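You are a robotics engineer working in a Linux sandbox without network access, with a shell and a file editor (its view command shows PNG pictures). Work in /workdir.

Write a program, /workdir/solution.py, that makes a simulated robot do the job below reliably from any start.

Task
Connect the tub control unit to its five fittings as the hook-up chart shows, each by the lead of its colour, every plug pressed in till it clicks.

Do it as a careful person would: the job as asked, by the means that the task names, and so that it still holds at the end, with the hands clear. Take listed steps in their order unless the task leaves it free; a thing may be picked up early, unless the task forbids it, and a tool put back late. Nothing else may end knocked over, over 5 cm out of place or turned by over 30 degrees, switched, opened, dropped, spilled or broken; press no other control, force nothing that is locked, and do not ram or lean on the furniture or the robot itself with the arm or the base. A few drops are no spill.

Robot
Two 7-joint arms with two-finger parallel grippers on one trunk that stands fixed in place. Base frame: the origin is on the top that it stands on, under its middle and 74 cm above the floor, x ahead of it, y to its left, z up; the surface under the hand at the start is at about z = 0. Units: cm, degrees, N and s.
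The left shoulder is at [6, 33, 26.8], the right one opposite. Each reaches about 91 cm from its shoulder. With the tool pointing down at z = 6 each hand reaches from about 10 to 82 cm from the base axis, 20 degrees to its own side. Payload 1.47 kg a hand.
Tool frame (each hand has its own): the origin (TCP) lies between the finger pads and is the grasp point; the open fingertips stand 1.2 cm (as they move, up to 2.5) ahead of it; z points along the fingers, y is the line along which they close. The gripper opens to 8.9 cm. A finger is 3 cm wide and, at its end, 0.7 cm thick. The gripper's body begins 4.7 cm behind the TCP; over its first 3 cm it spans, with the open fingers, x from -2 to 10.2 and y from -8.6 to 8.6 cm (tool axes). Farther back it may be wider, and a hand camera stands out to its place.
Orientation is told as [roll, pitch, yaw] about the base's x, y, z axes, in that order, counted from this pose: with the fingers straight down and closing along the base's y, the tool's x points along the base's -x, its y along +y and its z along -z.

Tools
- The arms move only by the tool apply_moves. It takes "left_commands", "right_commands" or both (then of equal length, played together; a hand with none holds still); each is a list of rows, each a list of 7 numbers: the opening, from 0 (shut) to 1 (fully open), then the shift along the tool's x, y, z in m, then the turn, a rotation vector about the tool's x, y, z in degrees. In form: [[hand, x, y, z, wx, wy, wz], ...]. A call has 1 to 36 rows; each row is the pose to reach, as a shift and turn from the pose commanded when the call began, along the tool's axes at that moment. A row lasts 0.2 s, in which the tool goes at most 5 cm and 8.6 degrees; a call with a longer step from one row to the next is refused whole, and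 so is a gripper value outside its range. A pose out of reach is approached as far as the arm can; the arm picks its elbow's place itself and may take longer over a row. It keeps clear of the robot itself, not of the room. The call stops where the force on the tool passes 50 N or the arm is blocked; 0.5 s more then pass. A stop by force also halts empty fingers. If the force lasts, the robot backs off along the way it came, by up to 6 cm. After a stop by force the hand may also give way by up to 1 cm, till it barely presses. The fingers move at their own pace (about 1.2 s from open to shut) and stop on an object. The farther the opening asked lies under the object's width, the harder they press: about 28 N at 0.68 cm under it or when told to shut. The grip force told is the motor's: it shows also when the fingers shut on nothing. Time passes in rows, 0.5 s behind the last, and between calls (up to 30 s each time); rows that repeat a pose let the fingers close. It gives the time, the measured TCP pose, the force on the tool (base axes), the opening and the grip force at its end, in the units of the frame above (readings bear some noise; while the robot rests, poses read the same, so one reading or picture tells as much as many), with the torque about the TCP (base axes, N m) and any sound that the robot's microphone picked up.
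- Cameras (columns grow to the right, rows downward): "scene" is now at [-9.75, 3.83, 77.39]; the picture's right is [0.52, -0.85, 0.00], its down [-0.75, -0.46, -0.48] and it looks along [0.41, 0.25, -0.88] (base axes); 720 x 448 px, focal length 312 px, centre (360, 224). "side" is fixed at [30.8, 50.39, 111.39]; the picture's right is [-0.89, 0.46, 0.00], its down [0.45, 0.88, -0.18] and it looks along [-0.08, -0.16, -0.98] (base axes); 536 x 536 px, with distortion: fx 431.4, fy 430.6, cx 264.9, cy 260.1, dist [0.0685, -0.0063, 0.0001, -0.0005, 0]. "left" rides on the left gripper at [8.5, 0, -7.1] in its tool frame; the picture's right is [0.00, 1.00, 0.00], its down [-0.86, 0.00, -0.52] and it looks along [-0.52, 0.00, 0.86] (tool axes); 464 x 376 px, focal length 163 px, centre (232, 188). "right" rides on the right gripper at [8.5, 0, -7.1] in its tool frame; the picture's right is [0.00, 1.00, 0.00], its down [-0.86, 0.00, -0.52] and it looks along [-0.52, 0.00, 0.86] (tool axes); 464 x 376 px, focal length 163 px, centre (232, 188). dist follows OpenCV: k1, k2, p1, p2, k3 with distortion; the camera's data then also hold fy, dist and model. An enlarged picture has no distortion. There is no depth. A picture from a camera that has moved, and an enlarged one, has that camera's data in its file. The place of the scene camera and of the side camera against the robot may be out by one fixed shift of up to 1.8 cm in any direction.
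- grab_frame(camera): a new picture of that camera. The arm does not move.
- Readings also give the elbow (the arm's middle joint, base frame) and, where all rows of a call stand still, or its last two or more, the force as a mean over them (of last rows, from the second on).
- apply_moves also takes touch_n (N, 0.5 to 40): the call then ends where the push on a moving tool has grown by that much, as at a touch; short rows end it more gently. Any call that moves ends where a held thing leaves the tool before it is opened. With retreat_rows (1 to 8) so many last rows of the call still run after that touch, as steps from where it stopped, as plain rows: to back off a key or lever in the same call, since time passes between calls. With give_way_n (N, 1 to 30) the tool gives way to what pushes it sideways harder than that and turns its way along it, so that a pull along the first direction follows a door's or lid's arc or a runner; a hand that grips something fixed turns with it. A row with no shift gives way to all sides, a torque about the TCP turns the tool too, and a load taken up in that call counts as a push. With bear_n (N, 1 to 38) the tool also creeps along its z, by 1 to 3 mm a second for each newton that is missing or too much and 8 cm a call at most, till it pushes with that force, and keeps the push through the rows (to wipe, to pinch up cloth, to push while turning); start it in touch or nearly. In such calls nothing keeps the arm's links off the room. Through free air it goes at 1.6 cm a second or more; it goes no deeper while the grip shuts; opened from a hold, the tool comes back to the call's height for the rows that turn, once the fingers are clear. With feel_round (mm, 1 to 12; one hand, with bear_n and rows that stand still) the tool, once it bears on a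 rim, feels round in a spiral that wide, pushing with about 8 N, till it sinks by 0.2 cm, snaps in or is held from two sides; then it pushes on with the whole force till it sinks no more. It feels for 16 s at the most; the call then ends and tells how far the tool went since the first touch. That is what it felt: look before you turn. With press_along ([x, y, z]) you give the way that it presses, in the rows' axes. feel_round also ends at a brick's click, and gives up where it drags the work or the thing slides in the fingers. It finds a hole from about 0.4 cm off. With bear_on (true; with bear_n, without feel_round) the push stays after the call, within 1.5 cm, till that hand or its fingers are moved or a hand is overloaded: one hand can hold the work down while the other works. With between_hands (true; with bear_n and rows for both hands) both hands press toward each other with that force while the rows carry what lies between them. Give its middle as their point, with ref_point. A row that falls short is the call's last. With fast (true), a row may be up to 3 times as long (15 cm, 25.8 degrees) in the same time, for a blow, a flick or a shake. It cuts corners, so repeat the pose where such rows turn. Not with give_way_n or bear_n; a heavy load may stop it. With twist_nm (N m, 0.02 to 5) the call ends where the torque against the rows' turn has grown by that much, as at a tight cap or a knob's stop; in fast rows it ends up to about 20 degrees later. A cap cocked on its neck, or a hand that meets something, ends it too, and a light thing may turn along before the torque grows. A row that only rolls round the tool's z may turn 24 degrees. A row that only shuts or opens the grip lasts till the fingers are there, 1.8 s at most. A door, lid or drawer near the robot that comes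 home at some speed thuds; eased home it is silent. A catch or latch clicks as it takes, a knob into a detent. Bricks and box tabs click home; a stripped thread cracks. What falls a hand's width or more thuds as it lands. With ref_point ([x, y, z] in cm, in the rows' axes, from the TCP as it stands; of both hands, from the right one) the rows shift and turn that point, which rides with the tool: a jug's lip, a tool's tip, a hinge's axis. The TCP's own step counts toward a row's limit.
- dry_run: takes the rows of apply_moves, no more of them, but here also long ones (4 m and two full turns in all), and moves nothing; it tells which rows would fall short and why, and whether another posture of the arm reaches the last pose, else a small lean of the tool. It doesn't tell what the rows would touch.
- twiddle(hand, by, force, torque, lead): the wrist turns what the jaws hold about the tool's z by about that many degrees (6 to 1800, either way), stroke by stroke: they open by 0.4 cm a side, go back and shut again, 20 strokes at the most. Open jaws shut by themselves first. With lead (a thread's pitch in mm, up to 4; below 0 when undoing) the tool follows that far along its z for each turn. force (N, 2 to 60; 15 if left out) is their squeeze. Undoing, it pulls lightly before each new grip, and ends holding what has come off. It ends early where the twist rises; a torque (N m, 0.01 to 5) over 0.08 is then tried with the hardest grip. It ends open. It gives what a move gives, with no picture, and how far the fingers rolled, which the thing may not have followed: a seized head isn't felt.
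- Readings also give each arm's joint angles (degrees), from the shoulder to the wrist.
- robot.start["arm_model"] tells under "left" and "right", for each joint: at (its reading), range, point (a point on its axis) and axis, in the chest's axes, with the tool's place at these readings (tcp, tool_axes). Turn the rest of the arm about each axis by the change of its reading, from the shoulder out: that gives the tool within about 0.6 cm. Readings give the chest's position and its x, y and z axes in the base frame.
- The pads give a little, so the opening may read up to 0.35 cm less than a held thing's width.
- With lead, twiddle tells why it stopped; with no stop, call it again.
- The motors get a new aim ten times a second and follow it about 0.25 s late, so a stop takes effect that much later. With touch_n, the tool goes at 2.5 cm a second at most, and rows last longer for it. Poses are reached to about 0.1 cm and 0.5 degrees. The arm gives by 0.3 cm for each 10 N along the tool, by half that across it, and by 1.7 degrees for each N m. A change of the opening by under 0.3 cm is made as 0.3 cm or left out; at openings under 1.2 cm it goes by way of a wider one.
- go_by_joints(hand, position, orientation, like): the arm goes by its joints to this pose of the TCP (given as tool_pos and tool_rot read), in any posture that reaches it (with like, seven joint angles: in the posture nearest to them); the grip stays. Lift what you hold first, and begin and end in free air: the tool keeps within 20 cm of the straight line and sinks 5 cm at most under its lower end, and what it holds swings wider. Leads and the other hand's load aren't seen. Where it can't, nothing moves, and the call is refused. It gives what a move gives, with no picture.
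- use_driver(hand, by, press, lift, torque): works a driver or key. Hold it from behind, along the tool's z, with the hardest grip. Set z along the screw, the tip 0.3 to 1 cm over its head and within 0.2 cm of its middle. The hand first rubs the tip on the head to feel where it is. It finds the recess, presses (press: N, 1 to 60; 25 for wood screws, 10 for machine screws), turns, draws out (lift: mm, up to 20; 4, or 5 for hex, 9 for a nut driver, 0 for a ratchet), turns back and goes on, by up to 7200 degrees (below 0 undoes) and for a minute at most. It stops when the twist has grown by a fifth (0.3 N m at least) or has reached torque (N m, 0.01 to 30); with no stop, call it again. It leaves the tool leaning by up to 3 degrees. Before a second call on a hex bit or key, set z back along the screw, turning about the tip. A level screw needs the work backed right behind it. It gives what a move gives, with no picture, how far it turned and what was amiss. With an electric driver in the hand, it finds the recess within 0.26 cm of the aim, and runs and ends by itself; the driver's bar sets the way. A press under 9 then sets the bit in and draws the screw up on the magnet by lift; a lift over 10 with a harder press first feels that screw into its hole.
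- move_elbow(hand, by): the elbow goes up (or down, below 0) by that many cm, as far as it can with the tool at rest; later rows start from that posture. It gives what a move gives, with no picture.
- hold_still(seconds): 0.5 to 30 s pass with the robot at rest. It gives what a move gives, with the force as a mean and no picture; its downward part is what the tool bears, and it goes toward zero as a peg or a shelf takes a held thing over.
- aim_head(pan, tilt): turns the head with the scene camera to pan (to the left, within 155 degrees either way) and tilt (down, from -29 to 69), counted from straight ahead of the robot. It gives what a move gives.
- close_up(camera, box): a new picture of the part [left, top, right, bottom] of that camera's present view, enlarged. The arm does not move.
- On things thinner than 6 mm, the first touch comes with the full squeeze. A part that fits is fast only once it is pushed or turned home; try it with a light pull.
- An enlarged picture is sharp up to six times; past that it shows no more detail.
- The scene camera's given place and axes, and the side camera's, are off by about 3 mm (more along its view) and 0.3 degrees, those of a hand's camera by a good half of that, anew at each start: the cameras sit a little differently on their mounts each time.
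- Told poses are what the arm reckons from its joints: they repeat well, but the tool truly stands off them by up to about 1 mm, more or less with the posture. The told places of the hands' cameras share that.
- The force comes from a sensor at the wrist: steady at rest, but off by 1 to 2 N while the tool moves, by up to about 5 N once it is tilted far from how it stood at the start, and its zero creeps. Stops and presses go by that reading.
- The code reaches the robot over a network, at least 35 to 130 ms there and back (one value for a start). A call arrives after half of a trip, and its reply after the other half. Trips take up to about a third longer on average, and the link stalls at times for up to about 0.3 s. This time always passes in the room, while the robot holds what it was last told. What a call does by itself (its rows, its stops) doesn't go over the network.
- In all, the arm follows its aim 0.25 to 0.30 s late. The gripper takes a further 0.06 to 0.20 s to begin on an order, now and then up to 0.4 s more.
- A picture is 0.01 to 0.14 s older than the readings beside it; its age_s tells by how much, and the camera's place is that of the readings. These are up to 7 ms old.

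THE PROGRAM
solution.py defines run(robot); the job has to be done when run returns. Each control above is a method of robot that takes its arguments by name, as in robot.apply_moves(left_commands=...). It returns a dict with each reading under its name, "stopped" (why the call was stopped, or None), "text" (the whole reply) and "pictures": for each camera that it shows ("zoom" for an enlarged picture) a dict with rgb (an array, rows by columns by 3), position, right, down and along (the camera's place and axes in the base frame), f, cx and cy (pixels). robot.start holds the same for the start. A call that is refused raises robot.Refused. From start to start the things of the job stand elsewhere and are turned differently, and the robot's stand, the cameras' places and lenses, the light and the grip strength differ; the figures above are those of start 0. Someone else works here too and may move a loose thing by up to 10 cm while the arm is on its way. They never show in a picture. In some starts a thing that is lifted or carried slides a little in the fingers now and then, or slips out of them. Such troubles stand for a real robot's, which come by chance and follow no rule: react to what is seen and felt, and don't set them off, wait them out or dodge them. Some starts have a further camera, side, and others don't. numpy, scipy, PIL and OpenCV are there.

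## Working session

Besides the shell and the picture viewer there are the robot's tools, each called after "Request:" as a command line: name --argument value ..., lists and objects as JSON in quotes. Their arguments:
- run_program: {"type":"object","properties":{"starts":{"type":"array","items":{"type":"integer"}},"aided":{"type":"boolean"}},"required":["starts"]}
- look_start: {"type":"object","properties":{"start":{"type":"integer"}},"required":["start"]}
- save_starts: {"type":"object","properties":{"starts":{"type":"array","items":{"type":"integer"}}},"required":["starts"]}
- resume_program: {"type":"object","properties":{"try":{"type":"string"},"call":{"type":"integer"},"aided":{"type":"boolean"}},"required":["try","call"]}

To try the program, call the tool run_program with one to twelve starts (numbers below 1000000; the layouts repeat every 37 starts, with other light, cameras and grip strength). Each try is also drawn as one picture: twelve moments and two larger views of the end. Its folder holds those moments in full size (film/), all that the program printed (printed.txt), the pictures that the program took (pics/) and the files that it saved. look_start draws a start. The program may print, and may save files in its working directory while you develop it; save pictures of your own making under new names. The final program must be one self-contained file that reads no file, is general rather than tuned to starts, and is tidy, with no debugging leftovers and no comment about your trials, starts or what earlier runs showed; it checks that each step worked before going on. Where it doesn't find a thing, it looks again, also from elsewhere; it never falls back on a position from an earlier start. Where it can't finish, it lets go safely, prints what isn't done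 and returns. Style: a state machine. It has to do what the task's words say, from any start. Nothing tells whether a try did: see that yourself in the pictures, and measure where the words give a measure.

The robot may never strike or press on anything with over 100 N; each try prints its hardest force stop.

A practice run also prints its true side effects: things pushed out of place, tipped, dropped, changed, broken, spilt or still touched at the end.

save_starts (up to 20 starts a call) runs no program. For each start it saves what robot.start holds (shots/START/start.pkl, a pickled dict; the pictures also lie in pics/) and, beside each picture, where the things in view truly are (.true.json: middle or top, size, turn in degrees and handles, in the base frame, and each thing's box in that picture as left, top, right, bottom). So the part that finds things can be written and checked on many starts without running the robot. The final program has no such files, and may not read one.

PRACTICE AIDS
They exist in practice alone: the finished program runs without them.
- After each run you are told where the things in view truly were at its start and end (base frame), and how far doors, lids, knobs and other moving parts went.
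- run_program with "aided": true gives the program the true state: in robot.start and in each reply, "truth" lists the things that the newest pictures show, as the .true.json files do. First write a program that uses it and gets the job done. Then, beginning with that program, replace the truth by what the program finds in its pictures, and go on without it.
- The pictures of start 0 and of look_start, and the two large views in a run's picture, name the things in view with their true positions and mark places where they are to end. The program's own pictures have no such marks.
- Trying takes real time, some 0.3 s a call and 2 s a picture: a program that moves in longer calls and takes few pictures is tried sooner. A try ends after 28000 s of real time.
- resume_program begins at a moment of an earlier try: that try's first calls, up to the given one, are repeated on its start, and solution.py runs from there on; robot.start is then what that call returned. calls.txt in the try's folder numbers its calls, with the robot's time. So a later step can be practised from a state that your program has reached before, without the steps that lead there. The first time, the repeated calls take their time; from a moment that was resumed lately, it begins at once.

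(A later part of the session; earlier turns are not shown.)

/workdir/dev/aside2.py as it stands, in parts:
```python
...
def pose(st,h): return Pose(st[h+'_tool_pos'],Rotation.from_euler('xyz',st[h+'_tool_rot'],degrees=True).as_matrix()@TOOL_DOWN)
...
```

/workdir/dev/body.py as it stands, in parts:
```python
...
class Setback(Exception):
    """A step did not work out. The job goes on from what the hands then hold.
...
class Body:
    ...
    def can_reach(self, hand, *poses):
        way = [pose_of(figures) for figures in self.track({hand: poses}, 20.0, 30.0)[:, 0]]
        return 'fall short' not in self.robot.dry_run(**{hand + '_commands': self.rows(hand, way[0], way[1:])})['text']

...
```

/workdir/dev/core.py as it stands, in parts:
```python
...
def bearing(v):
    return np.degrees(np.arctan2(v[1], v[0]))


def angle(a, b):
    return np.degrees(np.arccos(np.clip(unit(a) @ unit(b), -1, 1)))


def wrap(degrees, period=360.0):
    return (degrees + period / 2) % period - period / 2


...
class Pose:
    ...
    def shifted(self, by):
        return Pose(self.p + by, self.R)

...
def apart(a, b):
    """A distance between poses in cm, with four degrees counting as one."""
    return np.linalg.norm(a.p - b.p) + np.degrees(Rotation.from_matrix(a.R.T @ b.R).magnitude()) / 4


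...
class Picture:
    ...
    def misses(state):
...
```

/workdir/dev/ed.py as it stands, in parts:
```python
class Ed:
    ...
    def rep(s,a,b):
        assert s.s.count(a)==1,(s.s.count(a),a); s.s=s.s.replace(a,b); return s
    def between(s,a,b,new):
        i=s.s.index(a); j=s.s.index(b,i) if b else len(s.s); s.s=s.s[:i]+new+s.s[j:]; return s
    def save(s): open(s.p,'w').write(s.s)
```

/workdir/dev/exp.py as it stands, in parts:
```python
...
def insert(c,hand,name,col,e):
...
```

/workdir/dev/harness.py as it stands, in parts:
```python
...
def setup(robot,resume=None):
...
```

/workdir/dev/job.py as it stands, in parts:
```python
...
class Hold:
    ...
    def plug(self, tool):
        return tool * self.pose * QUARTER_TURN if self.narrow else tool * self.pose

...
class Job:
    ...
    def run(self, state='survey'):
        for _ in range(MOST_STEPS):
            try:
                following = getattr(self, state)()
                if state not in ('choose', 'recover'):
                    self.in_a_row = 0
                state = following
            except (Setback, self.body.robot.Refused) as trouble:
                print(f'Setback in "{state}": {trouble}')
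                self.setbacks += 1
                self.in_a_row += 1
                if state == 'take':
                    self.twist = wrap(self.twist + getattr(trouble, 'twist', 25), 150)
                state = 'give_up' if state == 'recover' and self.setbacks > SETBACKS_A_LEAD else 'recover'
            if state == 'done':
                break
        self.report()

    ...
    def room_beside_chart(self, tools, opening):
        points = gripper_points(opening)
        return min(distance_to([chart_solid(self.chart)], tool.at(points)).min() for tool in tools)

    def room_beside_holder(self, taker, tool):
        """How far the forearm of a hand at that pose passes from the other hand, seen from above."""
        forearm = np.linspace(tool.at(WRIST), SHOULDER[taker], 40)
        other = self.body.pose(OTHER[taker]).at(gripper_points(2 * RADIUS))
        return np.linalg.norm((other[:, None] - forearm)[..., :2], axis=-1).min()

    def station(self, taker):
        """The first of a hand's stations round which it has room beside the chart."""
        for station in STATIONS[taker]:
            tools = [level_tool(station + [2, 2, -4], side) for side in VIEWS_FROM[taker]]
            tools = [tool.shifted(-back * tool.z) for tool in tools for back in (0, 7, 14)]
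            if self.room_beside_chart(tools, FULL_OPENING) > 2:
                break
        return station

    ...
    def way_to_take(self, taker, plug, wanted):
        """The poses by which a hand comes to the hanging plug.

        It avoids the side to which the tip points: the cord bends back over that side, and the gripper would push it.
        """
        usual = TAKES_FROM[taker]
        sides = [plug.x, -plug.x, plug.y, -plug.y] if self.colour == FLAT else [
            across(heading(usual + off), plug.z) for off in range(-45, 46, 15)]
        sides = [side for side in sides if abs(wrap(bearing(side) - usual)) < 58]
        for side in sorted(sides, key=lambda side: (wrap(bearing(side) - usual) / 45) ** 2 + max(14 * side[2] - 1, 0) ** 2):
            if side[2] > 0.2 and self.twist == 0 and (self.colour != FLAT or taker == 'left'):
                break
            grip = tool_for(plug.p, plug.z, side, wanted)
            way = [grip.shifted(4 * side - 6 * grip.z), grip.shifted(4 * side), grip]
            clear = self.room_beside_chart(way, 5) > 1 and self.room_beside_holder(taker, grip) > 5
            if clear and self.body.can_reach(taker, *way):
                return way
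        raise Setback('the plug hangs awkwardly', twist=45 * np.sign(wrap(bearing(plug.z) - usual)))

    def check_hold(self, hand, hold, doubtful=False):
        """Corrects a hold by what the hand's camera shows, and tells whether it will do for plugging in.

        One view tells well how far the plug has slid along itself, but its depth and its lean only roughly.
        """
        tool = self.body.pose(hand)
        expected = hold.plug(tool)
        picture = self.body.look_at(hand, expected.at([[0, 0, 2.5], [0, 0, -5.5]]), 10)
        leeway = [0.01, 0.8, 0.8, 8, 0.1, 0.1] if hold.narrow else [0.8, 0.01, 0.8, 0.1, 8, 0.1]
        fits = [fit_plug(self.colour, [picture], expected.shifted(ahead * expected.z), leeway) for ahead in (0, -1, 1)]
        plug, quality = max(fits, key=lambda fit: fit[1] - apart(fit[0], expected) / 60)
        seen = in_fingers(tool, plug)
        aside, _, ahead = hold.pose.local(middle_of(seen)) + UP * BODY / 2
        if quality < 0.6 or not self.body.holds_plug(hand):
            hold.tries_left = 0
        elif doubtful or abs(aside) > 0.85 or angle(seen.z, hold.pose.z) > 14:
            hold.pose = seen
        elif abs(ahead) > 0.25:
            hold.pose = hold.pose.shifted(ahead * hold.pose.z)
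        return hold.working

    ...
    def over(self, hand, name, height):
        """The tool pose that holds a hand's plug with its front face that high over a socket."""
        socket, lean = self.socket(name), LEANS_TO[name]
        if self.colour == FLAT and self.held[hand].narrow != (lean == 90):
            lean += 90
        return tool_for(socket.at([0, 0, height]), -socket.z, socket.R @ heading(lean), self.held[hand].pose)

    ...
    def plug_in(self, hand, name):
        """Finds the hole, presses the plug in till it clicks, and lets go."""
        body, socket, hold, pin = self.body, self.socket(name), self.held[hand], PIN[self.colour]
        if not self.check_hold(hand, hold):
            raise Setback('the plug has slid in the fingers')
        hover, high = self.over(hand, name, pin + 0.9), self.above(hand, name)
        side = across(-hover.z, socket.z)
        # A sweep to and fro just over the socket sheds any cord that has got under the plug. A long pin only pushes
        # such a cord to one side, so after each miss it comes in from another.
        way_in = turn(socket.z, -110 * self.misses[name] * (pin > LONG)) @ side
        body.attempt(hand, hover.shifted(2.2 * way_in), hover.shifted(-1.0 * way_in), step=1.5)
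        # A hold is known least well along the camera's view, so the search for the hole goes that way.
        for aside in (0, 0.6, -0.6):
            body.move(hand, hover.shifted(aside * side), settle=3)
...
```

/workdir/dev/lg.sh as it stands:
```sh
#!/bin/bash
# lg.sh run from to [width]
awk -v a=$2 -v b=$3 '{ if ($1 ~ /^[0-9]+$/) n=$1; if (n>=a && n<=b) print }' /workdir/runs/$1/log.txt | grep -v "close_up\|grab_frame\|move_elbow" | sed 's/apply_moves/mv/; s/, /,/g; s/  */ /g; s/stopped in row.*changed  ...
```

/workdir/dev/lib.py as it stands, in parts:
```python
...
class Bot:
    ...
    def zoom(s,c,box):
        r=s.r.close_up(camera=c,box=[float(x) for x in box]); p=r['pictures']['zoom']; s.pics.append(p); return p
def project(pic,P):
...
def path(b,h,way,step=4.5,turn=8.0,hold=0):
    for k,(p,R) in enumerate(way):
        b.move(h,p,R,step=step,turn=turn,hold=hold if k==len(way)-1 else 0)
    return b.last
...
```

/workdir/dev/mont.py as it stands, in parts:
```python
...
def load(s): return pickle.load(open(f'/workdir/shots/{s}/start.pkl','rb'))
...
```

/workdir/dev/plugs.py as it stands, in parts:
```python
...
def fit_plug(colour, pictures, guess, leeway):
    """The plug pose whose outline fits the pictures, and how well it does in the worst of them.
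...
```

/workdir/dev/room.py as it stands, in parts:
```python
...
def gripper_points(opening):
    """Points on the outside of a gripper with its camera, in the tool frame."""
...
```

```bash
cd /workdir && python3 - <<'E'
import sys,pickle
sys.path.insert(0,'/workdir/dev')
from job import *
R=pickle.load(open('/tmp/takes.pkl','rb'))
def bend(hand,tool):
    w=tool.at([0,0,-24.7]); v=w-SHOULDER[hand]
    return angle(v,tool.z)
S=sorted(R,key=lambda r:r['q'][5])
for r in S[:32]: print('%-12s %4d %s %s err %5.2f tilt %2.0f tip %4.0f side %4.0f sz %5.2f cam %3.0f tw %3.0f y %3.0f tooltilt %2.0f from %3.0f bend %3.0f'%(r['run'],r['n'],r['colour'][0],r['taker'][0],r['err'],r['tilt'],r['tip'],r['side'],r['sz'],r['cam'],r['twist'],r['mid'][1],angle(r['tool'].z,-UP),bearing(-r['tool'].z),bend(r['taker'],r['tool'])),np.round(r['q']).astype(int))
print(np.percentile([r['q'][5] for r in R if r['taker']=='left'],[5,25,50,75]))
print('large errors, left')
for r in R:
    if r['taker']=='left' and (abs(r['err'])>0.25 or r['twist']) or r['taker']=='right' and r['colour'] not in('orange','green') and (abs(r['err'])>0.2 or r['twist']): print('%-12s %4d %s %s err %5.2f tilt %2.0f tip %4.0f side %4.0f sz %5.2f cam %3.0f tw %3.0f q6 %.0f'%(r['run'],r['n'],r['colour'][0],r['taker'][0],r['err'],r['tilt'],r['tip'],r['side'],r['sz'],r['cam'],r['twist'],r['q'][5]))
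for c in ('orange','green','red','yellow'):
    print(c,sorted((int(r['tip']),int(r['tilt'])) for r in R if r['taker']=='left' and r['colour']==c and not r['twist']))
E
```

```text
039_start12   443 o l err -0.26 tilt 37 tip    7 side   89 sz  0.10 cam -80 tw -45 y -15 tooltilt 50 from 123 bend  54 [175 -43 -94 128  68 -45  43]
030_start11   545 g l err  0.00 tilt 49 tip   18 side  104 sz  0.06 cam -35 tw   0 y -15 tooltilt 57 from 148 bend  54 [-55 -30 120 135  42 -19 118]
030_start11   598 g l err -0.21 tilt 49 tip   18 side  105 sz  0.06 cam -35 tw   0 y -15 tooltilt 57 from 149 bend  55 [-52 -32 118 134  45 -18 117]
030_start11   653 g l err -0.05 tilt 49 tip   21 side  107 sz  0.09 cam -35 tw   0 y -14 tooltilt 56 from 151 bend  57 [-49 -35 116 134  48 -14 117]
030_start11   709 g l err -0.12 tilt 49 tip   22 side  106 sz  0.10 cam -35 tw   0 y -14 tooltilt 55 from 151 bend  57 [-49 -35 114 134  42 -13 123]
038_start16   595 y l err -0.08 tilt 34 tip    8 side   89 sz  0.10 cam -80 tw -45 y -16 tooltilt 45 from 126 bend  59 [ 77   9  -7 131  70 -11  72]
030_start16   677 y l err -0.04 tilt 34 tip   20 side  104 sz  0.09 cam -35 tw   0 y -16 tooltilt 47 from 139 bend  60 [-51 -20 111 138   6  -9 151]
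039_start30  1077 g l err  0.00 tilt 42 tip   27 side  108 sz  0.14 cam -35 tw   0 y -15 tooltilt 51 from 146 bend  60 [-48 -28 103 136  -8  -8 164]
039_start30   882 g l err -0.04 tilt 41 tip   31 side  110 sz  0.19 cam -35 tw   0 y -15 tooltilt 48 from 148 bend  63 [-46 -28 104 135   5  -4 154]
039_start30   990 g l err -0.04 tilt 42 tip   32 side  109 sz  0.20 cam -35 tw   0 y -15 tooltilt 48 from 149 bend  64 [-45 -29 104 134   7  -2 154]
039_start22   422 o l err  0.10 tilt 34 tip   35 side  107 sz  0.20 cam -35 tw   0 y -14 tooltilt 43 from 141 bend  66 [-54 -16 109 134  -5   0 157]
039_start12   500 o l err  0.03 tilt 43 tip   -2 side   87 sz  0.04 cam -35 tw   0 y -18 tooltilt 56 from 123 bend  44 [ 83  11 -24 117 175   4 -45]
029_start1    473 g l err -0.50 tilt 61 tip   19 side   99 sz  0.31 cam -95 tw -60 y -24 tooltilt 55 from 152 bend  65 [-42 -46 106 123  -8   4 161]
039_start30   624 g l err -0.07 tilt 34 tip   -4 side   85 sz  0.01 cam -80 tw -45 y -16 tooltilt 53 from 115 bend  50 [ 59   9   0 122 128   6   5]
039_start30   524 g l err -0.03 tilt 23 tip   12 side   87 sz  0.11 cam -80 tw -45 y -16 tooltilt 43 from 110 bend  63 [ 60   9   0 126  71   8  69]
039_start30   744 g l err  0.04 tilt 42 tip   -8 side   83 sz -0.03 cam -80 tw -45 y -16 tooltilt 58 from 118 bend  42 [ 51   7   7 123 163   9 -37]
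030_start35   649 y r err  0.08 tilt 25 tip  -10 side  -92 sz  0.06 cam  25 tw   0 y  -7 tooltilt 42 from -120 bend  69 [ 18 -18  22 157  96  19  35]
030_start9     58 r l err  0.01 tilt 30 tip  -60 side   49 sz -0.19 cam -35 tw   0 y -16 tooltilt 57 from  75 bend  75 [-10  23  59 123  66  32  28]
030_start34   163 b l err -0.02 tilt 24 tip  -50 side   50 sz -0.07 cam -35 tw   0 y -22 tooltilt 49 from  74 bend  74 [ 27  20  30 114  63  32  44]
039_start30   320 o r err  0.05 tilt 27 tip   -0 side  -78 sz  0.11 cam  85 tw  60 y  -6 tooltilt 44 from -105 bend  77 [ 18 -23  18 160  86  32  30]
029_start1    583 y l err  0.00 tilt 16 tip  -62 side   53 sz -0.11 cam -35 tw   0 y -22 tooltilt 49 from  68 bend  79 [  8  28  48 111  44  33  62]
038_start34    58 r l err -0.08 tilt 13 tip  -74 side   54 sz -0.12 cam -35 tw   0 y -22 tooltilt 49 from  64 bend  82 [  6  33  52 109  36  34  71]
030_start34    58 r l err  0.09 tilt 12 tip  -79 side   54 sz -0.15 cam -35 tw   0 y -22 tooltilt 49 from  63 bend  82 [  5  32  53 110  37  34  71]
038_start34   161 b l err  0.02 tilt 25 tip  -51 side   47 sz -0.05 cam -35 tw   0 y -22 tooltilt 49 from  72 bend  76 [ 26  20  29 113  60  34  41]
039_start34    58 r l err  0.02 tilt 12 tip  -77 side   53 sz -0.15 cam -35 tw   0 y -22 tooltilt 49 from  63 bend  82 [  6  33  52 108  35  34  72]
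030_start34   491 y l err  0.13 tilt 16 tip  -64 side   53 sz -0.13 cam -35 tw   0 y -21 tooltilt 49 from  68 bend  80 [ 11  25  44 112  50  35  58]
039_start12   577 o r err -0.22 tilt 43 tip   25 side  -62 sz  0.04 cam  25 tw   0 y  -3 tooltilt 56 from -99 bend  74 [ 46 -20 -14 158  91  35  -3]
029_start1     58 r l err -0.01 tilt 12 tip  -81 side   54 sz -0.15 cam -35 tw   0 y -22 tooltilt 49 from  62 bend  83 [  5  32  53 110  36  35  73]
038_start34   490 y l err  0.01 tilt 15 tip  -65 side   53 sz -0.14 cam -35 tw   0 y -21 tooltilt 49 from  67 bend  81 [ 12  25  43 112  50  36  60]
039_start34   196 b l err  0.02 tilt 23 tip  -52 side   46 sz -0.06 cam -35 tw   0 y -22 tooltilt 48 from  69 bend  78 [ 26  21  29 111  57  37  46]
039_start34   532 y l err -0.06 tilt 14 tip  -63 side   53 sz -0.11 cam -35 tw   0 y -21 tooltilt 48 from  66 bend  81 [ 14  25  41 111  48  37  62]
029_start36   155 b l err  0.00 tilt 29 tip  -47 side   49 sz -0.06 cam -35 tw   0 y -14 tooltilt 51 from  78 bend  78 [  8  14  38 122  68  37  27]
[ 4.52 44.8  52.1  57.8 ]
large errors, left
029_start1    473 g l err -0.50 tilt 61 tip   19 side   99 sz  0.31 cam -95 tw -60 q6 4
029_start14   478 y r err  0.08 tilt  4 tip   50 side  -45 sz -0.01 cam -25 tw  25 q6 64
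029_start15   248 o l err -0.38 tilt  3 tip  158 side   55 sz -0.02 cam -35 tw   0 q6 64
029_start27   251 o l err -0.28 tilt  4 tip  153 side   55 sz -0.02 cam -35 tw   0 q6 64
029_start33   260 o l err -0.46 tilt  3 tip  149 side   54 sz -0.01 cam -35 tw   0 q6 64
029_start33   354 o l err -0.06 tilt 25 tip  108 side   50 sz  0.23 cam  10 tw  45 q6 85
029_start36   244 o l err -0.44 tilt  4 tip  146 side   56 sz -0.01 cam -35 tw   0 q6 64
029_start36   335 o l err  0.05 tilt 20 tip  108 side   38 sz  0.11 cam  10 tw  45 q6 96
029_start36   587 y r err  2.72 tilt  5 tip   84 side  -44 sz -0.07 cam -50 tw   0 q6 68
029_start36   609 y r err  0.03 tilt  5 tip   83 side  -45 sz -0.06 cam -25 tw  25 q6 68
029_start36   680 y l err  0.12 tilt 18 tip -167 side   59 sz -0.23 cam  15 tw  50 q6 77
029_start36   807 y r err  0.03 tilt 15 tip   97 side  -43 sz -0.21 cam  50 tw  25 q6 74
029_start36   832 y r err -0.02 tilt 14 tip  148 side  -46 sz -0.24 cam  75 tw  50 q6 80
030_start11   204 b r err  0.13 tilt 24 tip  136 side  -37 sz -0.39 cam 115 tw  70 q6 90
030_start18   220 b r err -0.07 tilt 28 tip  100 side  -42 sz -0.40 cam 115 tw  70 q6 83
030_start18   404 o l err -0.05 tilt 26 tip  111 side   49 sz  0.22 cam  10 tw  45 q6 92
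030_start18   667 o l err -0.89 tilt 52 tip  148 side   69 sz  0.24 cam -110 tw -75 q6 104
030_start35   314 b l err -0.07 tilt 26 tip -175 side   65 sz -0.23 cam -45 tw -10 q6 82
030_start6    161 b r err -0.03 tilt  4 tip   82 side  -32 sz -0.03 cam -25 tw  25 q6 78
038_start16    56 r l err -0.07 tilt  5 tip  174 side   56 sz -0.05 cam -10 tw  25 q6 64
038_start16   179 b l err  0.04 tilt 18 tip  174 side   96 sz  0.06 cam -10 tw  25 q6 45
038_start16   320 o l err -0.06 tilt  4 tip   40 side   55 sz  0.07 cam -10 tw  25 q6 59
038_start16   595 y l err -0.08 tilt 34 tip    8 side   89 sz  0.10 cam -80 tw -45 q6 -11
038_start20    61 r l err  0.02 tilt 28 tip -109 side   51 sz -0.43 cam -60 tw -25 q6 70
038_start20   427 g l err -0.04 tilt 12 tip  -67 side   54 sz -0.11 cam -60 tw -25 q6 60
038_start23   364 g l err  0.27 tilt  3 tip  -90 side   55 sz -0.05 cam -35 tw   0 q6 59
038_start25   191 b l err -0.05 tilt 17 tip -126 side   68 sz -0.28 cam -80 tw -45 q6 62
039_start1    186 b l err  0.01 tilt 16 tip -122 side   72 sz -0.28 cam -80 tw -45 q6 50
039_start1    245 b r err  0.04 tilt 29 tip   40 side  -96 sz -0.38 cam  20 tw  70 q6 53
039_start12   443 o l err -0.26 tilt 37 tip    7 side   89 sz  0.10 cam -80 tw -45 q6 -45
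039_start30   524 g l err -0.03 tilt 23 tip   12 side   87 sz  0.11 cam -80 tw -45 q6 8
039_start30   624 g l err -0.07 tilt 34 tip   -4 side   85 sz  0.01 cam -80 tw -45 q6 6
039_start30   744 g l err  0.04 tilt 42 tip   -8 side   83 sz -0.03 cam -80 tw -45 q6 9
039_start33   492 y r err -0.03 tilt  3 tip  180 side  -45 sz -0.05 cam -25 tw  25 q6 72
orange [(-90, 3), (-90, 4), (-80, 3), (-80, 3), (-80, 3), (-71, 3), (-68, 3), (-68, 3), (-68, 3), (-68, 3), (-63, 2), (-59, 3), (-51, 3), (-1, 42), (15, 4), (15, 4), (15, 4), (18, 3), (18, 3), (18, 3), (20, 4), (20, 4), (23, 4), (23, 4), (23, 4), (23, 4), (23, 4), (23, 4), (23, 4), (23, 4), (26, 5), (29, 4), (29, 4), (29, 4), (34, 34), (35, 4), (90, 6), (95, 6), (141, 3), (141, 3), (146, 4), (146, 4), (149, 3), (149, 3), (153, 3), (158, 3), (173, 34), (180, 4)]
green [(-135, 3), (-111, 3), (-98, 4), (-98, 4), (-90, 3), (-90, 3), (-90, 3), (-90, 3), (-90, 3), (-90, 4), (-90, 4), (-90, 4), (-90, 4), (-90, 4), (-90, 4), (-90, 4), (-90, 4), (-90, 4), (-90, 4), (-90, 4), (-80, 3), (-80, 3), (-80, 3), (-80, 3), (-80, 3), (-80, 3), (-80, 3), (-80, 3), (-66, 4), (-66, 4), (-66, 4), (-63, 2), (-63, 2), (15, 4), (17, 48), (18, 3), (18, 3), (18, 3), (18, 3), (18, 48), (21, 48), (21, 48), (23, 4), (23, 4), (26, 3), (26, 3), (26, 3), (27, 42), (29, 4), (29, 4), (31, 41), (32, 42)]
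red [(-94, 28), (-92, 27), (-81, 11), (-81, 11), (-81, 11), (-81, 11), (-81, 11), (-81, 12), (-79, 12), (-79, 12), (-79, 12), (-78, 11), (-78, 11), (-78, 11), (-76, 12), (-76, 12), (-74, 12), (-74, 12), (-70, 15), (-70, 15), (-68, 15), (-68, 16), (-68, 16), (-68, 16), (-68, 16), (-67, 15), (-67, 16), (-67, 16), (-66, 15), (-66, 15), (-66, 17), (-65, 15), (-65, 15), (-65, 15), (-65, 16), (-65, 22), (-64, 16), (-64, 16), (-64, 16), (-63, 28), (-60, 30), (-58, 15), (130, 5)]
yellow [(-158, 6), (-131, 6), (-81, 11), (-78, 11), (-78, 11), (-75, 11), (-74, 12), (-74, 16), (-72, 11), (-70, 12), (-68, 12), (-68, 15), (-67, 15), (-67, 16), (-67, 16), (-67, 16), (-67, 22), (-66, 14), (-66, 15), (-66, 15), (-66, 15), (-66, 17), (-65, 15), (-65, 15), (-65, 15), (-65, 15), (-65, 15), (-65, 15), (-65, 16), (-64, 14), (-64, 16), (-64, 22), (-64, 22), (-63, 14), (-63, 15), (-63, 16), (-62, 14), (-62, 21), (-61, 15), (-61, 15), (-60, 17), (-60, 17), (-59, 29), (19, 34)]
```

```bash
cd /workdir && bash dev/lg.sh 039_start34 45 175 210 | grep -v "^[0-9]* \(hold_still\|go_by\|dry\)" | awk '/fit|#/ || NR>60' | cut -c1-200 | head -90
```

```text
 # fit 4 see_hanging red q0.86 mid [36.22 -6.77 12.45] ax [ 0. 0.08 -1. ] wide -174 d [ 0.09 0.08 -0.39] [ 2. -4. 34.] TRUE-mine [ 0.01 0.03 -0.05] yaw -119.0 tilt 5 (mine 5)
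 # fit 6 check_hold red q0.92 mid [35.76 -6.2 12.29] ax [-0.01 0.1 -0.99] wide -135 d [-0.73 -0.02 0.23] [ 0. -2. 0.] TRUE-mine [ 0.78 0.02 -0.27] yaw -119.0 tilt 6 (mine 6)
 # fit 7 check_hold red q0.68 mid [35.79 -6.31 13.28] ax [-0.02 0.09 -1. ] wide -135 d [-0.68 -0.03 0.24] [-0. -1. 0.] TRUE-mine [0.76 0.02 0.72] yaw -119.0 tilt 6 (mine 5)
 # fit 8 check_hold red q0.92 mid [35.75 -6.2 12.29] ax [-0.01 0.1 -0.99] wide -135 d [-0.73 -0.02 -0.77] [ 0. -2. 0.] TRUE-mine [ 0.78 0.02 -0.28] yaw -119.0 tilt 6 (mine 6)
 # [53 t85 r195] let_hang red
 # [58 t106 r270] take red
 # fit 9 see_hanging red q0.92 mid [ 35.9 -22.41 16.31] ax [ 0.05 -0.21 -0.98] wide -122 d [ 0.14 0.06 -0.19] [-6. -0. -4.] TRUE-mine [0.01 0.01 0.01] yaw 34.0 tilt 13 (mine 12)
 # fit 11 check_hold red q0.92 mid [ 35.7 -22.7 16.28] ax [ 0.05 -0.21 -0.98] wide -35 d [-0.32 -0.03 0.09] [ 0. -0. -0.] TRUE-mine [ 0.34 0.01 -0.06] yaw 34.0 tilt 13 (mine 12)
 # fit 12 check_hold red q0.73 mid [ 35.51 -22.75 17.05] ax [ 0.05 -0.22 -0.97] wide -35 d [-0.58 -0.03 0.35] [-0. -0. -0.] TRUE-mine [0.6 0.01 0.68] yaw 34.0 tilt 13 (mine 13)
 # fit 13 check_hold red q0.92 mid [ 35.7 -22.7 16.28] ax [ 0.05 -0.21 -0.98] wide -35 d [-0.32 -0.03 -0.91] [ 0. -0. -0.] TRUE-mine [ 0.34 0.01 -0.07] yaw 34.0 tilt 13 (mine 13)
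 # [74 t124 r321] plug_port red
 # fit 14 check_hold red q0.93 mid [20.41 18.91 20.4 ] ax [-0.01 0.02 -1. ] wide -150 d [-0.49 -0.04 0.14] [ 0. -1. 0.] TRUE-mine [ 0.49 -0.04 -0.11] yaw -134.0 tilt 1 (mine 1)
 # fit 15 check_hold red q0.57 mid [21.24 17.41 21.56] ax [-0.03 0.04 -1. ] wide -150 d [ 1.23 -0.01 -0.02] [-0. -3. 0.] TRUE-mine [-1.16 -0.08 1.12] yaw -134.0 tilt 1 (mine 3)
 # fit 16 check_hold red q0.93 mid [20.41 18.91 20.4 ] ax [-0.01 0.02 -1. ] wide -150 d [-0.49 -0.04 -0.86] [ 0. -1. 0.] TRUE-mine [ 0.5 -0.04 -0.11] yaw -134.0 tilt 1 (mine 1)
 # fit 17 check_hold red q0.93 mid [18.76 34.5 13.55] ax [ 0.19 0.02 -0.98] wide -115 d [-0.1 -0.03 0.05] [ 1. -2. 0.] TRUE-mine [ 0.1 0.05 -0.04] yaw -50.0 tilt 13 (mine 11)
 # fit 18 check_hold red q0.74 mid [18.67 34.49 14.21] ax [ 0.19 0. -0.98] wide -115 d [-0.04 -0.04 0.39] [-0. -1. 0.] TRUE-mine [0.06 0.07 0.62] yaw -50.0 tilt 13 (mine 11)
 # fit 19 check_hold red q0.93 mid [18.76 34.5 13.55] ax [ 0.19 0.02 -0.98] wide -115 d [-0.1 -0.03 -0.95] [ 1. -2. 0.] TRUE-mine [ 0.1 0.06 -0.04] yaw -50.0 tilt 13 (mine 11)
 # [99 t172 r479] plug_fitting red
 # fit 20 check_hold red q0.92 mid [28.4 47.17 18.07] ax [ 0.2 0.03 -0.98] wide -150 d [-0.5 -0.05 0.14] [ 0. -2. 0.] TRUE-mine [ 0.53 0.02 -0.1 ] yaw -134.0 tilt 12 (mine 12)
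 # fit 21 check_hold red q0.64 mid [28.54 46.45 19.07] ax [ 0.2 0.03 -0.98] wide -150 d [ 0.31 -0. 0.2 ] [ 0. -2. 0.] TRUE-mine [-0.25 -0.03 0.87] yaw -134.0 tilt 12 (mine 12)
 # fit 22 check_hold red q0.92 mid [28.4 47.18 18.07] ax [ 0.2 0.03 -0.98] wide -150 d [-0.5 -0.05 -0.86] [ 0. -2. 0.] TRUE-mine [ 0.53 0.02 -0.1 ] yaw -134.0 tilt 12 (mine 12)
113 mv t198.3 | r n3 p[29.05,45.9,13.54] F[-4.0,-2.1,6.9] w1.47 q[66,60,12,57,1,30,119] 
114 mv t199.5 | r n3 p[29.05,45.9,13.54] F[-4.4,-3.2,8.8] w1.47 q[66,60,12,57,1,30,119] 
115 mv t200.7 | r n3 p[29.06,45.89,13.53] F[-5.8,-4.1,10.6] w1.47 q[66,60,12,57,1,30,119] 
116 mv t201.9 | r n3 p[29.07,45.88,13.5] F[-6.1,-3.1,11.8] w1.47 q[65,59,12,58,1,29,119] 
117 mv t203.1 | r n3 p[29.06,45.85,13.5] F[-6.4,-1.9,12.3] w1.47 q[65,59,13,58,1,29,119] 
118 mv t204.3 | r n3 p[29.08,45.85,13.47] F[-7.8,-2.5,13.9] w1.47 q[65,59,13,58,1,29,118] 
119 mv t205.5 | r n3 p[29.08,45.84,13.46] F[-8.4,-2.1,15.6] w1.47 q[65,59,13,58,1,28,118] 
120 mv t206.7 | r n3 p[29.08,45.83,13.46] F[-8.6,-2.3,16.6] w1.47 q[65,59,13,58,1,28,118] 
121 mv t207.9 | r n3 p[29.08,45.83,13.46] F[-10.1,-3.3,18.6] w1.47 q[65,59,13,59,1,28,118] 
122 mv t209.1 | r n3 p[29.09,45.82,13.45] F[-10.6,-2.1,20.0] w1.47 q[65,59,13,59,1,28,118] 
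123 mv t210.3 | r n3 p[29.09,45.82,13.45] F[-11.1,-3.6,21.9] w1.47 q[65,59,13,59,2,28,118] 
124 mv t211.5 | r n3 p[29.08,45.83,13.44] F[-11.7,-3.1,23.0] w1.47 q[65,59,13,59,2,27,118] 
125 mv t212.7 | r n3 p[29.08,45.82,13.44] F[-13.2,-3.8,24.7] w1.47 q[65,59,13,60,2,27,118] 
126 mv t213.9 | r n3 p[29.09,45.81,13.43] F[-13.7,-3.0,26.1] w1.47 q[65,59,14,60,2,26,117] 
127 mv t215.6 | r n3 p[29.09,45.8,13.42] F[-14.2,-2.0,27.7] w1.47 q[65,58,13,60,2,26,117] stops so far: 1 stopped in row 3 (right hand): the arm was blocked; the commanded pose is now the measured one
128 mv t216.8 | r n3 p[29.07,45.8,13.42] F[5.2,9.2,-7.1] w1.47 q[65,58,13,60,2,26,117] stops so far: 1
129 mv t218.6 | r n6 p[27.97,45.77,15.72] F[-0.1,-0.3,-0.0] w1.47 q[66,56,13,62,2,27,118] stops so far: 1
130 mv t220.2 | r n5 p[28.44,46.23,20.14] F[-0.0,-0.6,0.2] w1.47 q[65,65,16,35,7,52,122] stops so far: 1
 # fit 23 check_hold red q0.93 mid [28.39 47.18 18.07] ax [ 0.2 0.04 -0.98] wide -150 d [-0.49 -0.03 0.13] [ 0. -2. 0.] TRUE-mine [ 0.53 0.01 -0.1 ] yaw -137.0 tilt 11 (mine 12)
 # fit 24 check_hold red q0.65 mid [28.45 46.62 19.05] ax [ 0.2 0.03 -0.98] wide -150 d [0.13 0. 0.19] [-0. -2. -0.] TRUE-mine [-0.05 -0.03 0.86] yaw -137.0 tilt 11 (mine 11)
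 # fit 25 check_hold red q0.93 mid [28.38 47.19 18.06] ax [ 0.2 0.03 -0.98] wide -150 d [-0.51 -0.03 -0.86] [ 0. -2. 0.] TRUE-mine [ 0.55 0.01 -0.11] yaw -137.0 tilt 11 (mine 12)
 # SETBACK the plug did not click
 # [131 t220 r607] recover red
 # [131 t220 r607] plug_fitting red
132 mv t221.9 | r n3 p[28.63,45.81,20.45] F[0.0,-0.5,-0.0] w1.47 q[65,65,15,34,5,54,124] stops so far: 1
 # fit 26 check_hold red q0.93 mid [28.67 46.61 18.4 ] ax [ 0.2 0.05 -0.98] wide -150 d [ 0.11 -0.03 -0.05] [ 0. -4. 0.] TRUE-mine [ 0.35 -0.02 -0.18] yaw -137.0 tilt 12 (mine 12)
 # fit 27 check_hold red q0.89 mid [28.54 46.79 18.5 ] ax [ 0.28 -0.1 -0.96] wide -150 d [-0.11 -0.02 0.82] [ 0. 6. -0.] TRUE-mine [ 0.59 -0.02 0.03] yaw -137.0 tilt 12 (mine 17)
 # fit 28 check_hold red q0.93 mid [28.66 46.62 18.4 ] ax [ 0.19 0.06 -0.98] wide -150 d [ 0.09 -0.03 -1.05] [ 0. -4. 0.] TRUE-mine [ 0.36 -0.02 -0.19] yaw -137.0 tilt 12 (mine 12)
134 mv t224.8 | r n9 p[28.15,46.69,14.82] F[-0.1,0.0,0.0] w1.47 q[70,62,8,48,-1,38,125] stops so far: 1
135 mv t226.3 | r n4 p[28.55,45.82,15.17] F[-0.1,-0.2,-0.1] w1.47 q[69,60,8,52,0,37,124] stops so far: 1
136 mv t227.9 | r n5 p[28.62,45.87,14.88] F[-0.0,-0.1,0.1] w1.47 q[69,60,8,52,0,36,124] stops so far: 1
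137 mv t229.9 | r n8 p[29.03,45.86,14.13] F[-0.5,0.3,0.8] w1.47 q[69,60,8,52,0,36,124] stops so far: 1 TOUCH
139 mv t237.9 | r n10 p[28.99,46.14,13.61] F[-3.3,-1.4,6.5] w1.47 q[69,62,8,50,0,36,123] the right tool went since the first touch: [-0.06,0.25,-0.53] stops so far: 1 stopped in row 10 (right hand): i
141 mv t240.1 | r n3 p[28.99,46.14,13.61] F[-1.5,-3.3,2.8] w1.47 q[69,62,8,50,0,37,123] stops so far: 1
142 mv t241.3 | r n3 p[28.99,46.13,13.61] F[-2.1,-2.8,3.9] w1.47 q[69,62,8,50,0,36,123] stops so far: 1
143 mv t242.5 | r n3 p[29.0,46.12,13.61] F[-3.2,-2.9,5.0] w1.47 q[69,62,8,51,0,36,123] stops so far: 1
144 mv t243.7 | r n3 p[29.0,46.11,13.6] F[-3.7,-2.5,6.6] w1.47 q[68,62,8,51,1,35,123] stops so far: 1
145 mv t244.9 | r n3 p[29.0,46.09,13.6] F[-4.0,-1.3,8.1] w1.47 q[68,61,8,52,1,35,123] stops so far: 1
146 mv t246.1 | r n3 p[29.01,46.09,13.6] F[-5.5,-4.0,10.4] w1.47 q[68,61,8,52,1,35,123] stops so far: 1
147 mv t247.3 | r n3 p[29.04,46.09,13.57] F[-5.9,-3.4,11.5] w1.47 q[68,61,9,52,1,34,123] stops so far: 1
148 mv t248.5 | r n3 p[29.05,46.08,13.56] F[-6.5,-2.4,12.1] w1.47 q[68,61,9,53,1,34,122] stops so far: 1
149 mv t249.7 | r n3 p[29.1,46.07,13.37] F[-7.3,-1.6,12.6] w1.47 q[68,61,9,53,1,34,122] stops so far: 1
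150 mv t250.9 | r n3 p[29.11,46.06,13.34] F[-6.9,-0.5,13.6] w1.47 q[68,61,9,53,1,33,122] stops so far: 1
151 mv t252.1 | r n3 p[29.18,46.09,13.17] F[-7.4,-1.7,14.0] w1.47 q[68,61,9,53,1,34,122] heard: snap stops so far: 1
152 mv t253.3 | r n3 p[29.18,46.09,13.16] F[-4.9,4.2,10.3] w1.47 q[68,61,9,53,1,33,122] stops so far: 1
153 mv t254.5 | r n3 p[29.18,46.1,13.16] F[-3.1,3.4,7.8] w1.47 q[68,61,9,53,1,34,122] stops so far: 1
154 mv t255.7 | r n3 p[29.17,46.09,13.16] F[-1.5,5.9,6.4] w1.47 q[68,61,9,53,1,33,122] stops so far: 1
155 mv t256.9 | r n3 p[29.17,46.1,13.16] F[-1.1,4.8,4.8] w1.47 q[68,61,8,52,1,34,122] stops so far: 1
156 mv t258.8 | r n2 p[29.17,46.11,13.16] F[0.2,-0.1,0.3] w2.75 q[68,61,8,52,1,34,122] stops so far: 1
157 mv t267.2 | r n16 p[29.86,42.1,29.34] F[0.2,-0.3,0.1] w2.75 q[62,52,14,41,8,61,123] stops so far: 1
158 mv t270.2 | r n12 p[35.98,8.02,37.01] F[-0.0,-0.6,0.0] w2.75 q[42,7,13,85,-2,88,65] stops so far: 1
 # [158 t270 r711] inspect red
160 mv t274.6 | r n2 p[25.94,20.97,36.02] F[0.2,-0.2,0.1] w8.90 q[64,8,4,90,5,68,-24] stops so far: 1
 # [161 t275 r717] pick blue
166 mv t282.9 | l n12 p[29.46,53.74,25.0] F[0.4,0.5,-0.5] w3.52 q[-49,-17,-9,132,20,85,46] stops so far: 1
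168 mv t285.0 | l n7 p[37.13,56.14,14.93] F[0.7,0.4,-0.4] w3.52 q[-44,2,-6,129,28,68,42] stops so far: 1
 # fit 29 pick blue q0.95 mid [37.14 55.78 0.92] ax [ 0.29 -0.96 0.02] wide 17 d [-0.17 -0.06 -0.25] [ 1. -1. -1.] TRUE-mine [0.12 0.04 0.04] yaw -163.0 tilt 90 (mine 91)
 # fit 31 pick blue q0.86 mid [37.14 55.78 0.93] ax [-0.29 0.96 0.01] wide 17 d [ 0.18 -0.07 0.26] [-1. 1. 2.] TRUE-mine [-0.13 0.04 -0.15] yaw -163.0 tilt 90 (mine 91)
170 mv t286.9 | l n5 p[36.93,56.36,6.13] F[0.6,0.6,-0.6] w3.52 q[-44,14,-6,131,31,57,35] stops so far: 1
171 mv t289.1 | l n6 p[36.99,56.48,3.14] F[0.2,0.5,-0.4] w3.52 q[-44,18,-5,131,34,54,32] stops so far: 1
172 mv t290.8 | l n2 p[36.99,56.47,3.15] F[0.2,0.4,0.1] w1.66 q[-44,18,-5,131,34,53,32] stops so far: 1
173 mv t296.8 | l n27 p[36.98,56.55,44.95] F[0.1,0.5,-0.5] w1.66 q[-42,-12,4,93,1,100,68] stops so far: 1
 # [173 t297 r758] take blue
175 mv t305.4 | l n27 p[34.2,46.24,54.02] F[-0.1,0.3,-0.7] w1.73 q[-27,-30,0,95,2,101,-8] stops so far: 1
```

```bash
cd /workdir && cat dev/ed.py; python3 - <<'E'
import sys,pickle
sys.path.insert(0,'/workdir/dev')
from job import *
R=pickle.load(open('/tmp/takes.pkl','rb'))
b=sorted((round(angle(r['tool'].at(WRIST)-SHOULDER[r['taker']],r['tool'].z)),r['taker'][0],round(r['q'][5])) for r in R)
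print(b[:40])
d=pickle.load(open('runs/040_start30/D.pkl','rb'))['pics'][0]
lee=np.array([0.8, 0.01, 0.8, 0.1, 8, 0.1])
for k in (1,0.3,0.15,0.1,0.05):
    p,q=fit_plug('green',[d[1]],d[5],lee*k); print(k,q,apart(p,d[5]))
E
```

```text
class Ed:
    def __init__(s,p): s.p='/workdir/dev/'+p; s.s=open(s.p).read()
    def rep(s,a,b):
        assert s.s.count(a)==1,(s.s.count(a),a); s.s=s.s.replace(a,b); return s
    def between(s,a,b,new):
        i=s.s.index(a); j=s.s.index(b,i) if b else len(s.s); s.s=s.s[:i]+new+s.s[j:]; return s
    def save(s): open(s.p,'w').write(s.s)
[(50, 'l', 9), (53, 'l', 4), (59, 'l', 6), (63, 'l', -45), (63, 'l', -19), (64, 'l', -18), (66, 'l', -14), (67, 'l', -13), (69, 'l', -11), (69, 'l', -8), (70, 'l', -9), (73, 'l', -4), (73, 'l', 4), (73, 'l', 8), (74, 'l', -2), (76, 'l', 0), (82, 'l', 32), (83, 'r', 53), (84, 'l', 32), (84, 'l', 34), (85, 'r', 19), (86, 'l', 37), (86, 'l', 42), (86, 'l', 50), (87, 'l', 33), (87, 'l', 37), (87, 'l', 38), (88, 'l', 35), (88, 'l', 43), (89, 'l', 34), (89, 'l', 36), (89, 'l', 37), (89, 'l', 40), (89, 'l', 44), (89, 'r', 35), (90, 'l', 34), (90, 'l', 34), (90, 'l', 35), (91, 'l', 44), (92, 'l', 50)]
1 0.7545943750634582 0.8803312954154593
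0.3 0.755193482688391 0.22763144270935176
0.15 0.7519568974280777 0.20456122745244515
0.1 0.7498984565393989 0.19922925229496993
0.05 0.7508720930232559 0.3535198595819893
```

```bash
cd /workdir && python3 - <<'E'
import sys
sys.path.insert(0,'dev')
from ed import Ed
e=Ed('job.py')
e.between("    def room_beside_holder(self, taker, tool):","    def station(self, taker):",'''    def arm_is_free(self, taker, tool):
        """Whether at that pose the forearm passes the other hand, and the wrist is bent: a straight one may flip over."""
        forearm = np.linspace(tool.at(WRIST), SHOULDER[taker], 40)
        other = self.body.pose(OTHER[taker]).at(gripper_points(2 * RADIUS))
        room = np.linalg.norm((other[:, None] - forearm)[..., :2], axis=-1).min()
        return room > 5 and angle(forearm[0] - forearm[-1], tool.z) > 78

''')
e.rep("""            if side[2] > 0.2 and self.twist == 0 and (self.colour != FLAT or taker == 'left'):""",
"""            if side[2] > 0.2 + 0.1 * self.in_a_row and (self.colour != FLAT or taker == 'left'):""")
e.rep("""            clear = self.room_beside_chart(way, 5) > 1 and self.room_beside_holder(taker, grip) > 5
            if clear and self.body.can_reach(taker, *way):
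                return way
        raise Setback('the plug hangs awkwardly', twist=45 * np.sign(wrap(bearing(plug.z) - usual)))
""","""            if self.room_beside_chart(way, 5) > 1 and self.arm_is_free(taker, grip) and self.body.can_reach(taker, *way):
                return way
        raise Setback('the plug hangs awkwardly', twist=-np.sign(usual) * (45 if self.colour == FLAT else 90))
""")
e.rep("getattr(trouble, 'twist', 25), 150)","getattr(trouble, 'twist', 25), 210)")
e.rep("""        leeway = [0.01, 0.8, 0.8, 8, 0.1, 0.1] if hold.narrow else [0.8, 0.01, 0.8, 0.1, 8, 0.1]
        fits = [fit_plug(self.colour, [picture], expected.shifted(ahead * expected.z), leeway) for ahead in (0, -1, 1)]
""","""        leeway = np.array([0.01, 0.8, 0.8, 8, 0.1, 0.1] if hold.narrow else [0.8, 0.01, 0.8, 0.1, 8, 0.1])
        fits = [fit_plug(self.colour, [picture], expected.shifted(ahead * expected.z), share * leeway)
                for ahead, share in ((0, 0.1), (0, 1), (-1, 1), (1, 1))]
""")
e.rep("""            hold.pose = seen
""","""            hold.pose = seen.shifted(-np.clip(aside, -0.3, 0.3) * hold.pose.x)
""")
e.rep("""        if not self.check_hold(hand, hold):
            raise Setback('the plug has slid in the fingers')
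        hover,""","""        # Another lead's cord across the plug can make a good hold look bad, so every second try goes by feel alone.
        if self.misses[name] % 2 == 0 and not self.check_hold(hand, hold):
            self.misses[name] += 1
            raise Setback('the plug has slid in the fingers')
        hover,""")
e.save()
E
cat > dev/exp_tw.py <<'E'
from faults import *
def trial(robot,ck,twist,steps=1):
    J,P,D,state=setup(robot,ck); J.twist=twist; J.in_a_row=1
    import job; job.MOST_STEPS=steps
    J.run('take')
    for l in open('log.txt'):
        if 'close_up' not in l and 'grab_' not in l: print(re.sub(' +',' ',l.rstrip())[:190])
E
cat > solution.py <<'E'
import sys
sys.path.insert(0,'/workdir/dev')
from exp_tw import *
def run(robot): trial(robot,'/workdir/runs/039_start24/ck/283.pkl',90,3)
E
python3 dev/mock.py 1 rb 2>&1 | tail -5
```

```text
     joints l [32. 62. 36.] [-48. -17.  -0. 113.  -0.  84.  42.] 0.0
     joints r [32.  2. 36.] [ 53.  -8.   0. 104.   0.  84. -37.] 0.0
Not done: the orange lead from port 5 to HEAT.
Not done: the green lead from port 3 to LEVEL.
Not done: the yellow lead from port 4 to LIGHT.
```

Request:
resume_program --try "039_start24" --call 283 --aided true

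```text
start 24: the program ran to its end; ended at 589 s after 46 calls; force stops 0; side effects: ctl orange lead b is still touched; picture: runs/041_start24/film.png
truly, at the start (base frame, cm): red lead middle [62.0, 57.1, 0.3]; red plug middle [54.0, 50.4, 0.7], turned 149.0 degrees; red plug middle [59.8, 46.9, 0.7], turned 149.0 degrees; blue lead middle [34.2, 70.8, 0.3]; blue plug middle [31.1, 60.7, 0.8], turned -178.0 degrees; blue plug middle [37.9, 60.9, 0.8], turned -178.0 degrees; yellow lead middle [17.9, 56.0, 0.3]; yellow plug middle [9.5, 49.6, 0.7], turned 147.0 degrees; yellow plug middle [15.2, 45.9, 0.7], turned 147.0 degrees; green lead middle [17.7, -7.7, 0.3]; green plug middle [18.1, 3.7, 0.8], turned -19.0 degrees; green plug middle [24.5, 1.4, 0.8], turned -19.0 degrees; orange lead middle [36.3, -8.1, 0.3]; orange plug middle [34.0, 3.0, 0.8], turned -5.0 degrees; orange plug middle [40.8, 2.4, 0.8], turned -5.0 degrees; hook-up chart middle [64.3, 20.9, 13.4], turned -84.0 degrees
truly, at the end (base frame, cm): red lead middle [24.9, 41.8, 11.0]; red plug middle [19.9, 34.4, 6.9], turned -47.0 degrees; red plug middle [29.6, 46.7, 11.5], turned -169.0 degrees; blue lead middle [25.3, 41.7, 14.2]; blue plug middle [20.0, 38.8, 6.7], turned 0.0 degrees; blue plug middle [29.8, 37.8, 11.2], turned 180.0 degrees; yellow lead middle [17.9, 56.0, 0.3]; yellow plug middle [9.5, 49.6, 0.7], turned 147.0 degrees; yellow plug middle [15.2, 45.9, 0.7], turned 147.0 degrees; green lead middle [17.7, -7.7, 0.3]; green plug middle [18.1, 3.7, 0.8], turned -19.0 degrees; green plug middle [24.5, 1.4, 0.8], turned -19.0 degrees; orange lead middle [16.0, 14.5, 19.1]; orange plug middle [20.3, 21.2, 5.9], turned -48.0 degrees; orange plug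 middle [20.6, 5.1, 19.6], turned 162.0 degrees
19] [ 0. -2. -0.] TRUE-mine [ 0.26 -0.01 0. ] yaw -47.0 tilt 12 (mine 11)
 # fit 12 check_hold orange q0.68 mid [18.69 20.81 16.25] ax [ 0.14 0.04 -0.99] wide -120 d [0.53 0.02 0.53] [-0. -5. -0.] TRUE-mine [-0.48 0.01 0.72] yaw -47.0 tilt 12 (mine 8)
 # fit 13 check_hold orange q0.93 mid [18.11 21.2 15.45] ax [ 0.19 0.01 -0.98] wide -120 d [-0.31 0.05 -0.81] [ 0. -2. 0.] TRUE-mine [ 0.25 -0.01 0. ] yaw -47.0 tilt 12 (mine 11)
311 apply_moves t550.8 | l n9 p[17.28, 21.36, 11.8] F[0.8, -0.4, -0.5] w1.47 q[48, -32, 2, 164, -2, 73, 25]
312 apply_moves t552.3 | l n4 p[18.03, 20.87, 12.22] F[0.9, -0.2, -0.5] w1.47 q[47, -30, 2, 162, -2, 73, 25]
313 apply_moves t554.0 | l n5 p[18.15, 20.88, 11.97] F[0.8, -0.2, -0.4] w1.47 q[47, -30, 1, 162, -2, 73, 24]
314 apply_moves t556.3 | l n15 p[18.91, 20.85, 10.39] F[2.4, -0.7, -2.9] w1.47 q[46, -26, 1, 162, -3, 68, 23] stopped in row 9 (left hand): the force on the tool changed by as much as was as
315 hold_still t557.4
316 apply_moves t558.6 | l n3 p[18.96, 20.86, 10.33] F[-1.6, -0.4, 4.5] w1.47 q[46, -26, 1, 162, -3, 68, 23]
317 apply_moves t559.9 | l n3 p[19.11, 20.86, 10.01] F[-0.8, -0.1, 4.8] w1.47 q[46, -25, 1, 162, -3, 67, 23]
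318 apply_moves t561.2 | l n3 p[19.23, 20.84, 9.82] F[-3.9, 0.4, 9.3] w1.47 q[46, -24, 1, 162, -3, 67, 23]
319 apply_moves t562.4 | l n3 p[19.32, 20.79, 9.6] F[-6.1, 1.8, 14.8] w1.47 q[46, -23, 1, 162, -4, 67, 23]
320 apply_moves t563.6 | l n3 p[19.43, 20.81, 9.35] F[-6.6, -0.4, 14.1] w1.47 q[46, -23, 0, 162, -4, 66, 23]
321 apply_moves t564.9 | l n3 p[19.54, 20.84, 9.18] F[-6.2, 0.2, 14.7] w1.47 q[46, -22, 0, 162, -4, 65, 23]
322 apply_moves t566.1 | l n3 p[19.62, 20.84, 8.98] F[-5.9, 0.6, 14.7] w1.47 q[46, -22, 0, 162, -4, 65, 23]
323 apply_moves t567.4 | l n3 p[19.7, 20.83, 8.82] F[-5.8, 0.8, 14.9] w1.47 q[46, -21, 0, 162, -4, 64, 23] heard: snap
324 apply_moves t568.6 | l n3 p[19.68, 20.86, 8.81] F[0.7, -1.1, 2.1] w1.47 q[46, -22, 0, 162, -4, 64, 23]
325 apply_moves t570.0 | l n2 p[19.64, 20.95, 8.71] F[0.7, -0.4, 0.1] w2.75 q[46, -22, 0, 163, -4, 64, 23]
326 apply_moves t580.0 | l n18 p[21.74, 18.66, 30.04] F[1.1, 0.2, -0.4] w2.75 q[44, -23, -2, 127, 0, 109, 14]
327 apply_moves t584.2 | l n18 p[29.8, 58.07, 37.99] F[1.2, 0.2, -0.4] w2.75 q[13, -36, -40, 114, -22, 95, 37]
328 go_by_joints t587.2 | l n0 p[-0.02, 75.99, 35.96] F[1.0, 0.0, -0.9] w2.75 q[-94, -8, -4, 104, -1, 84, -7]
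329 apply_moves t589.0 | l n2 p[0.03, 75.98, 35.97] F[1.0, -0.0, -0.4] w8.88 q[-93, -8, -4, 104, -1, 84, -7]
```

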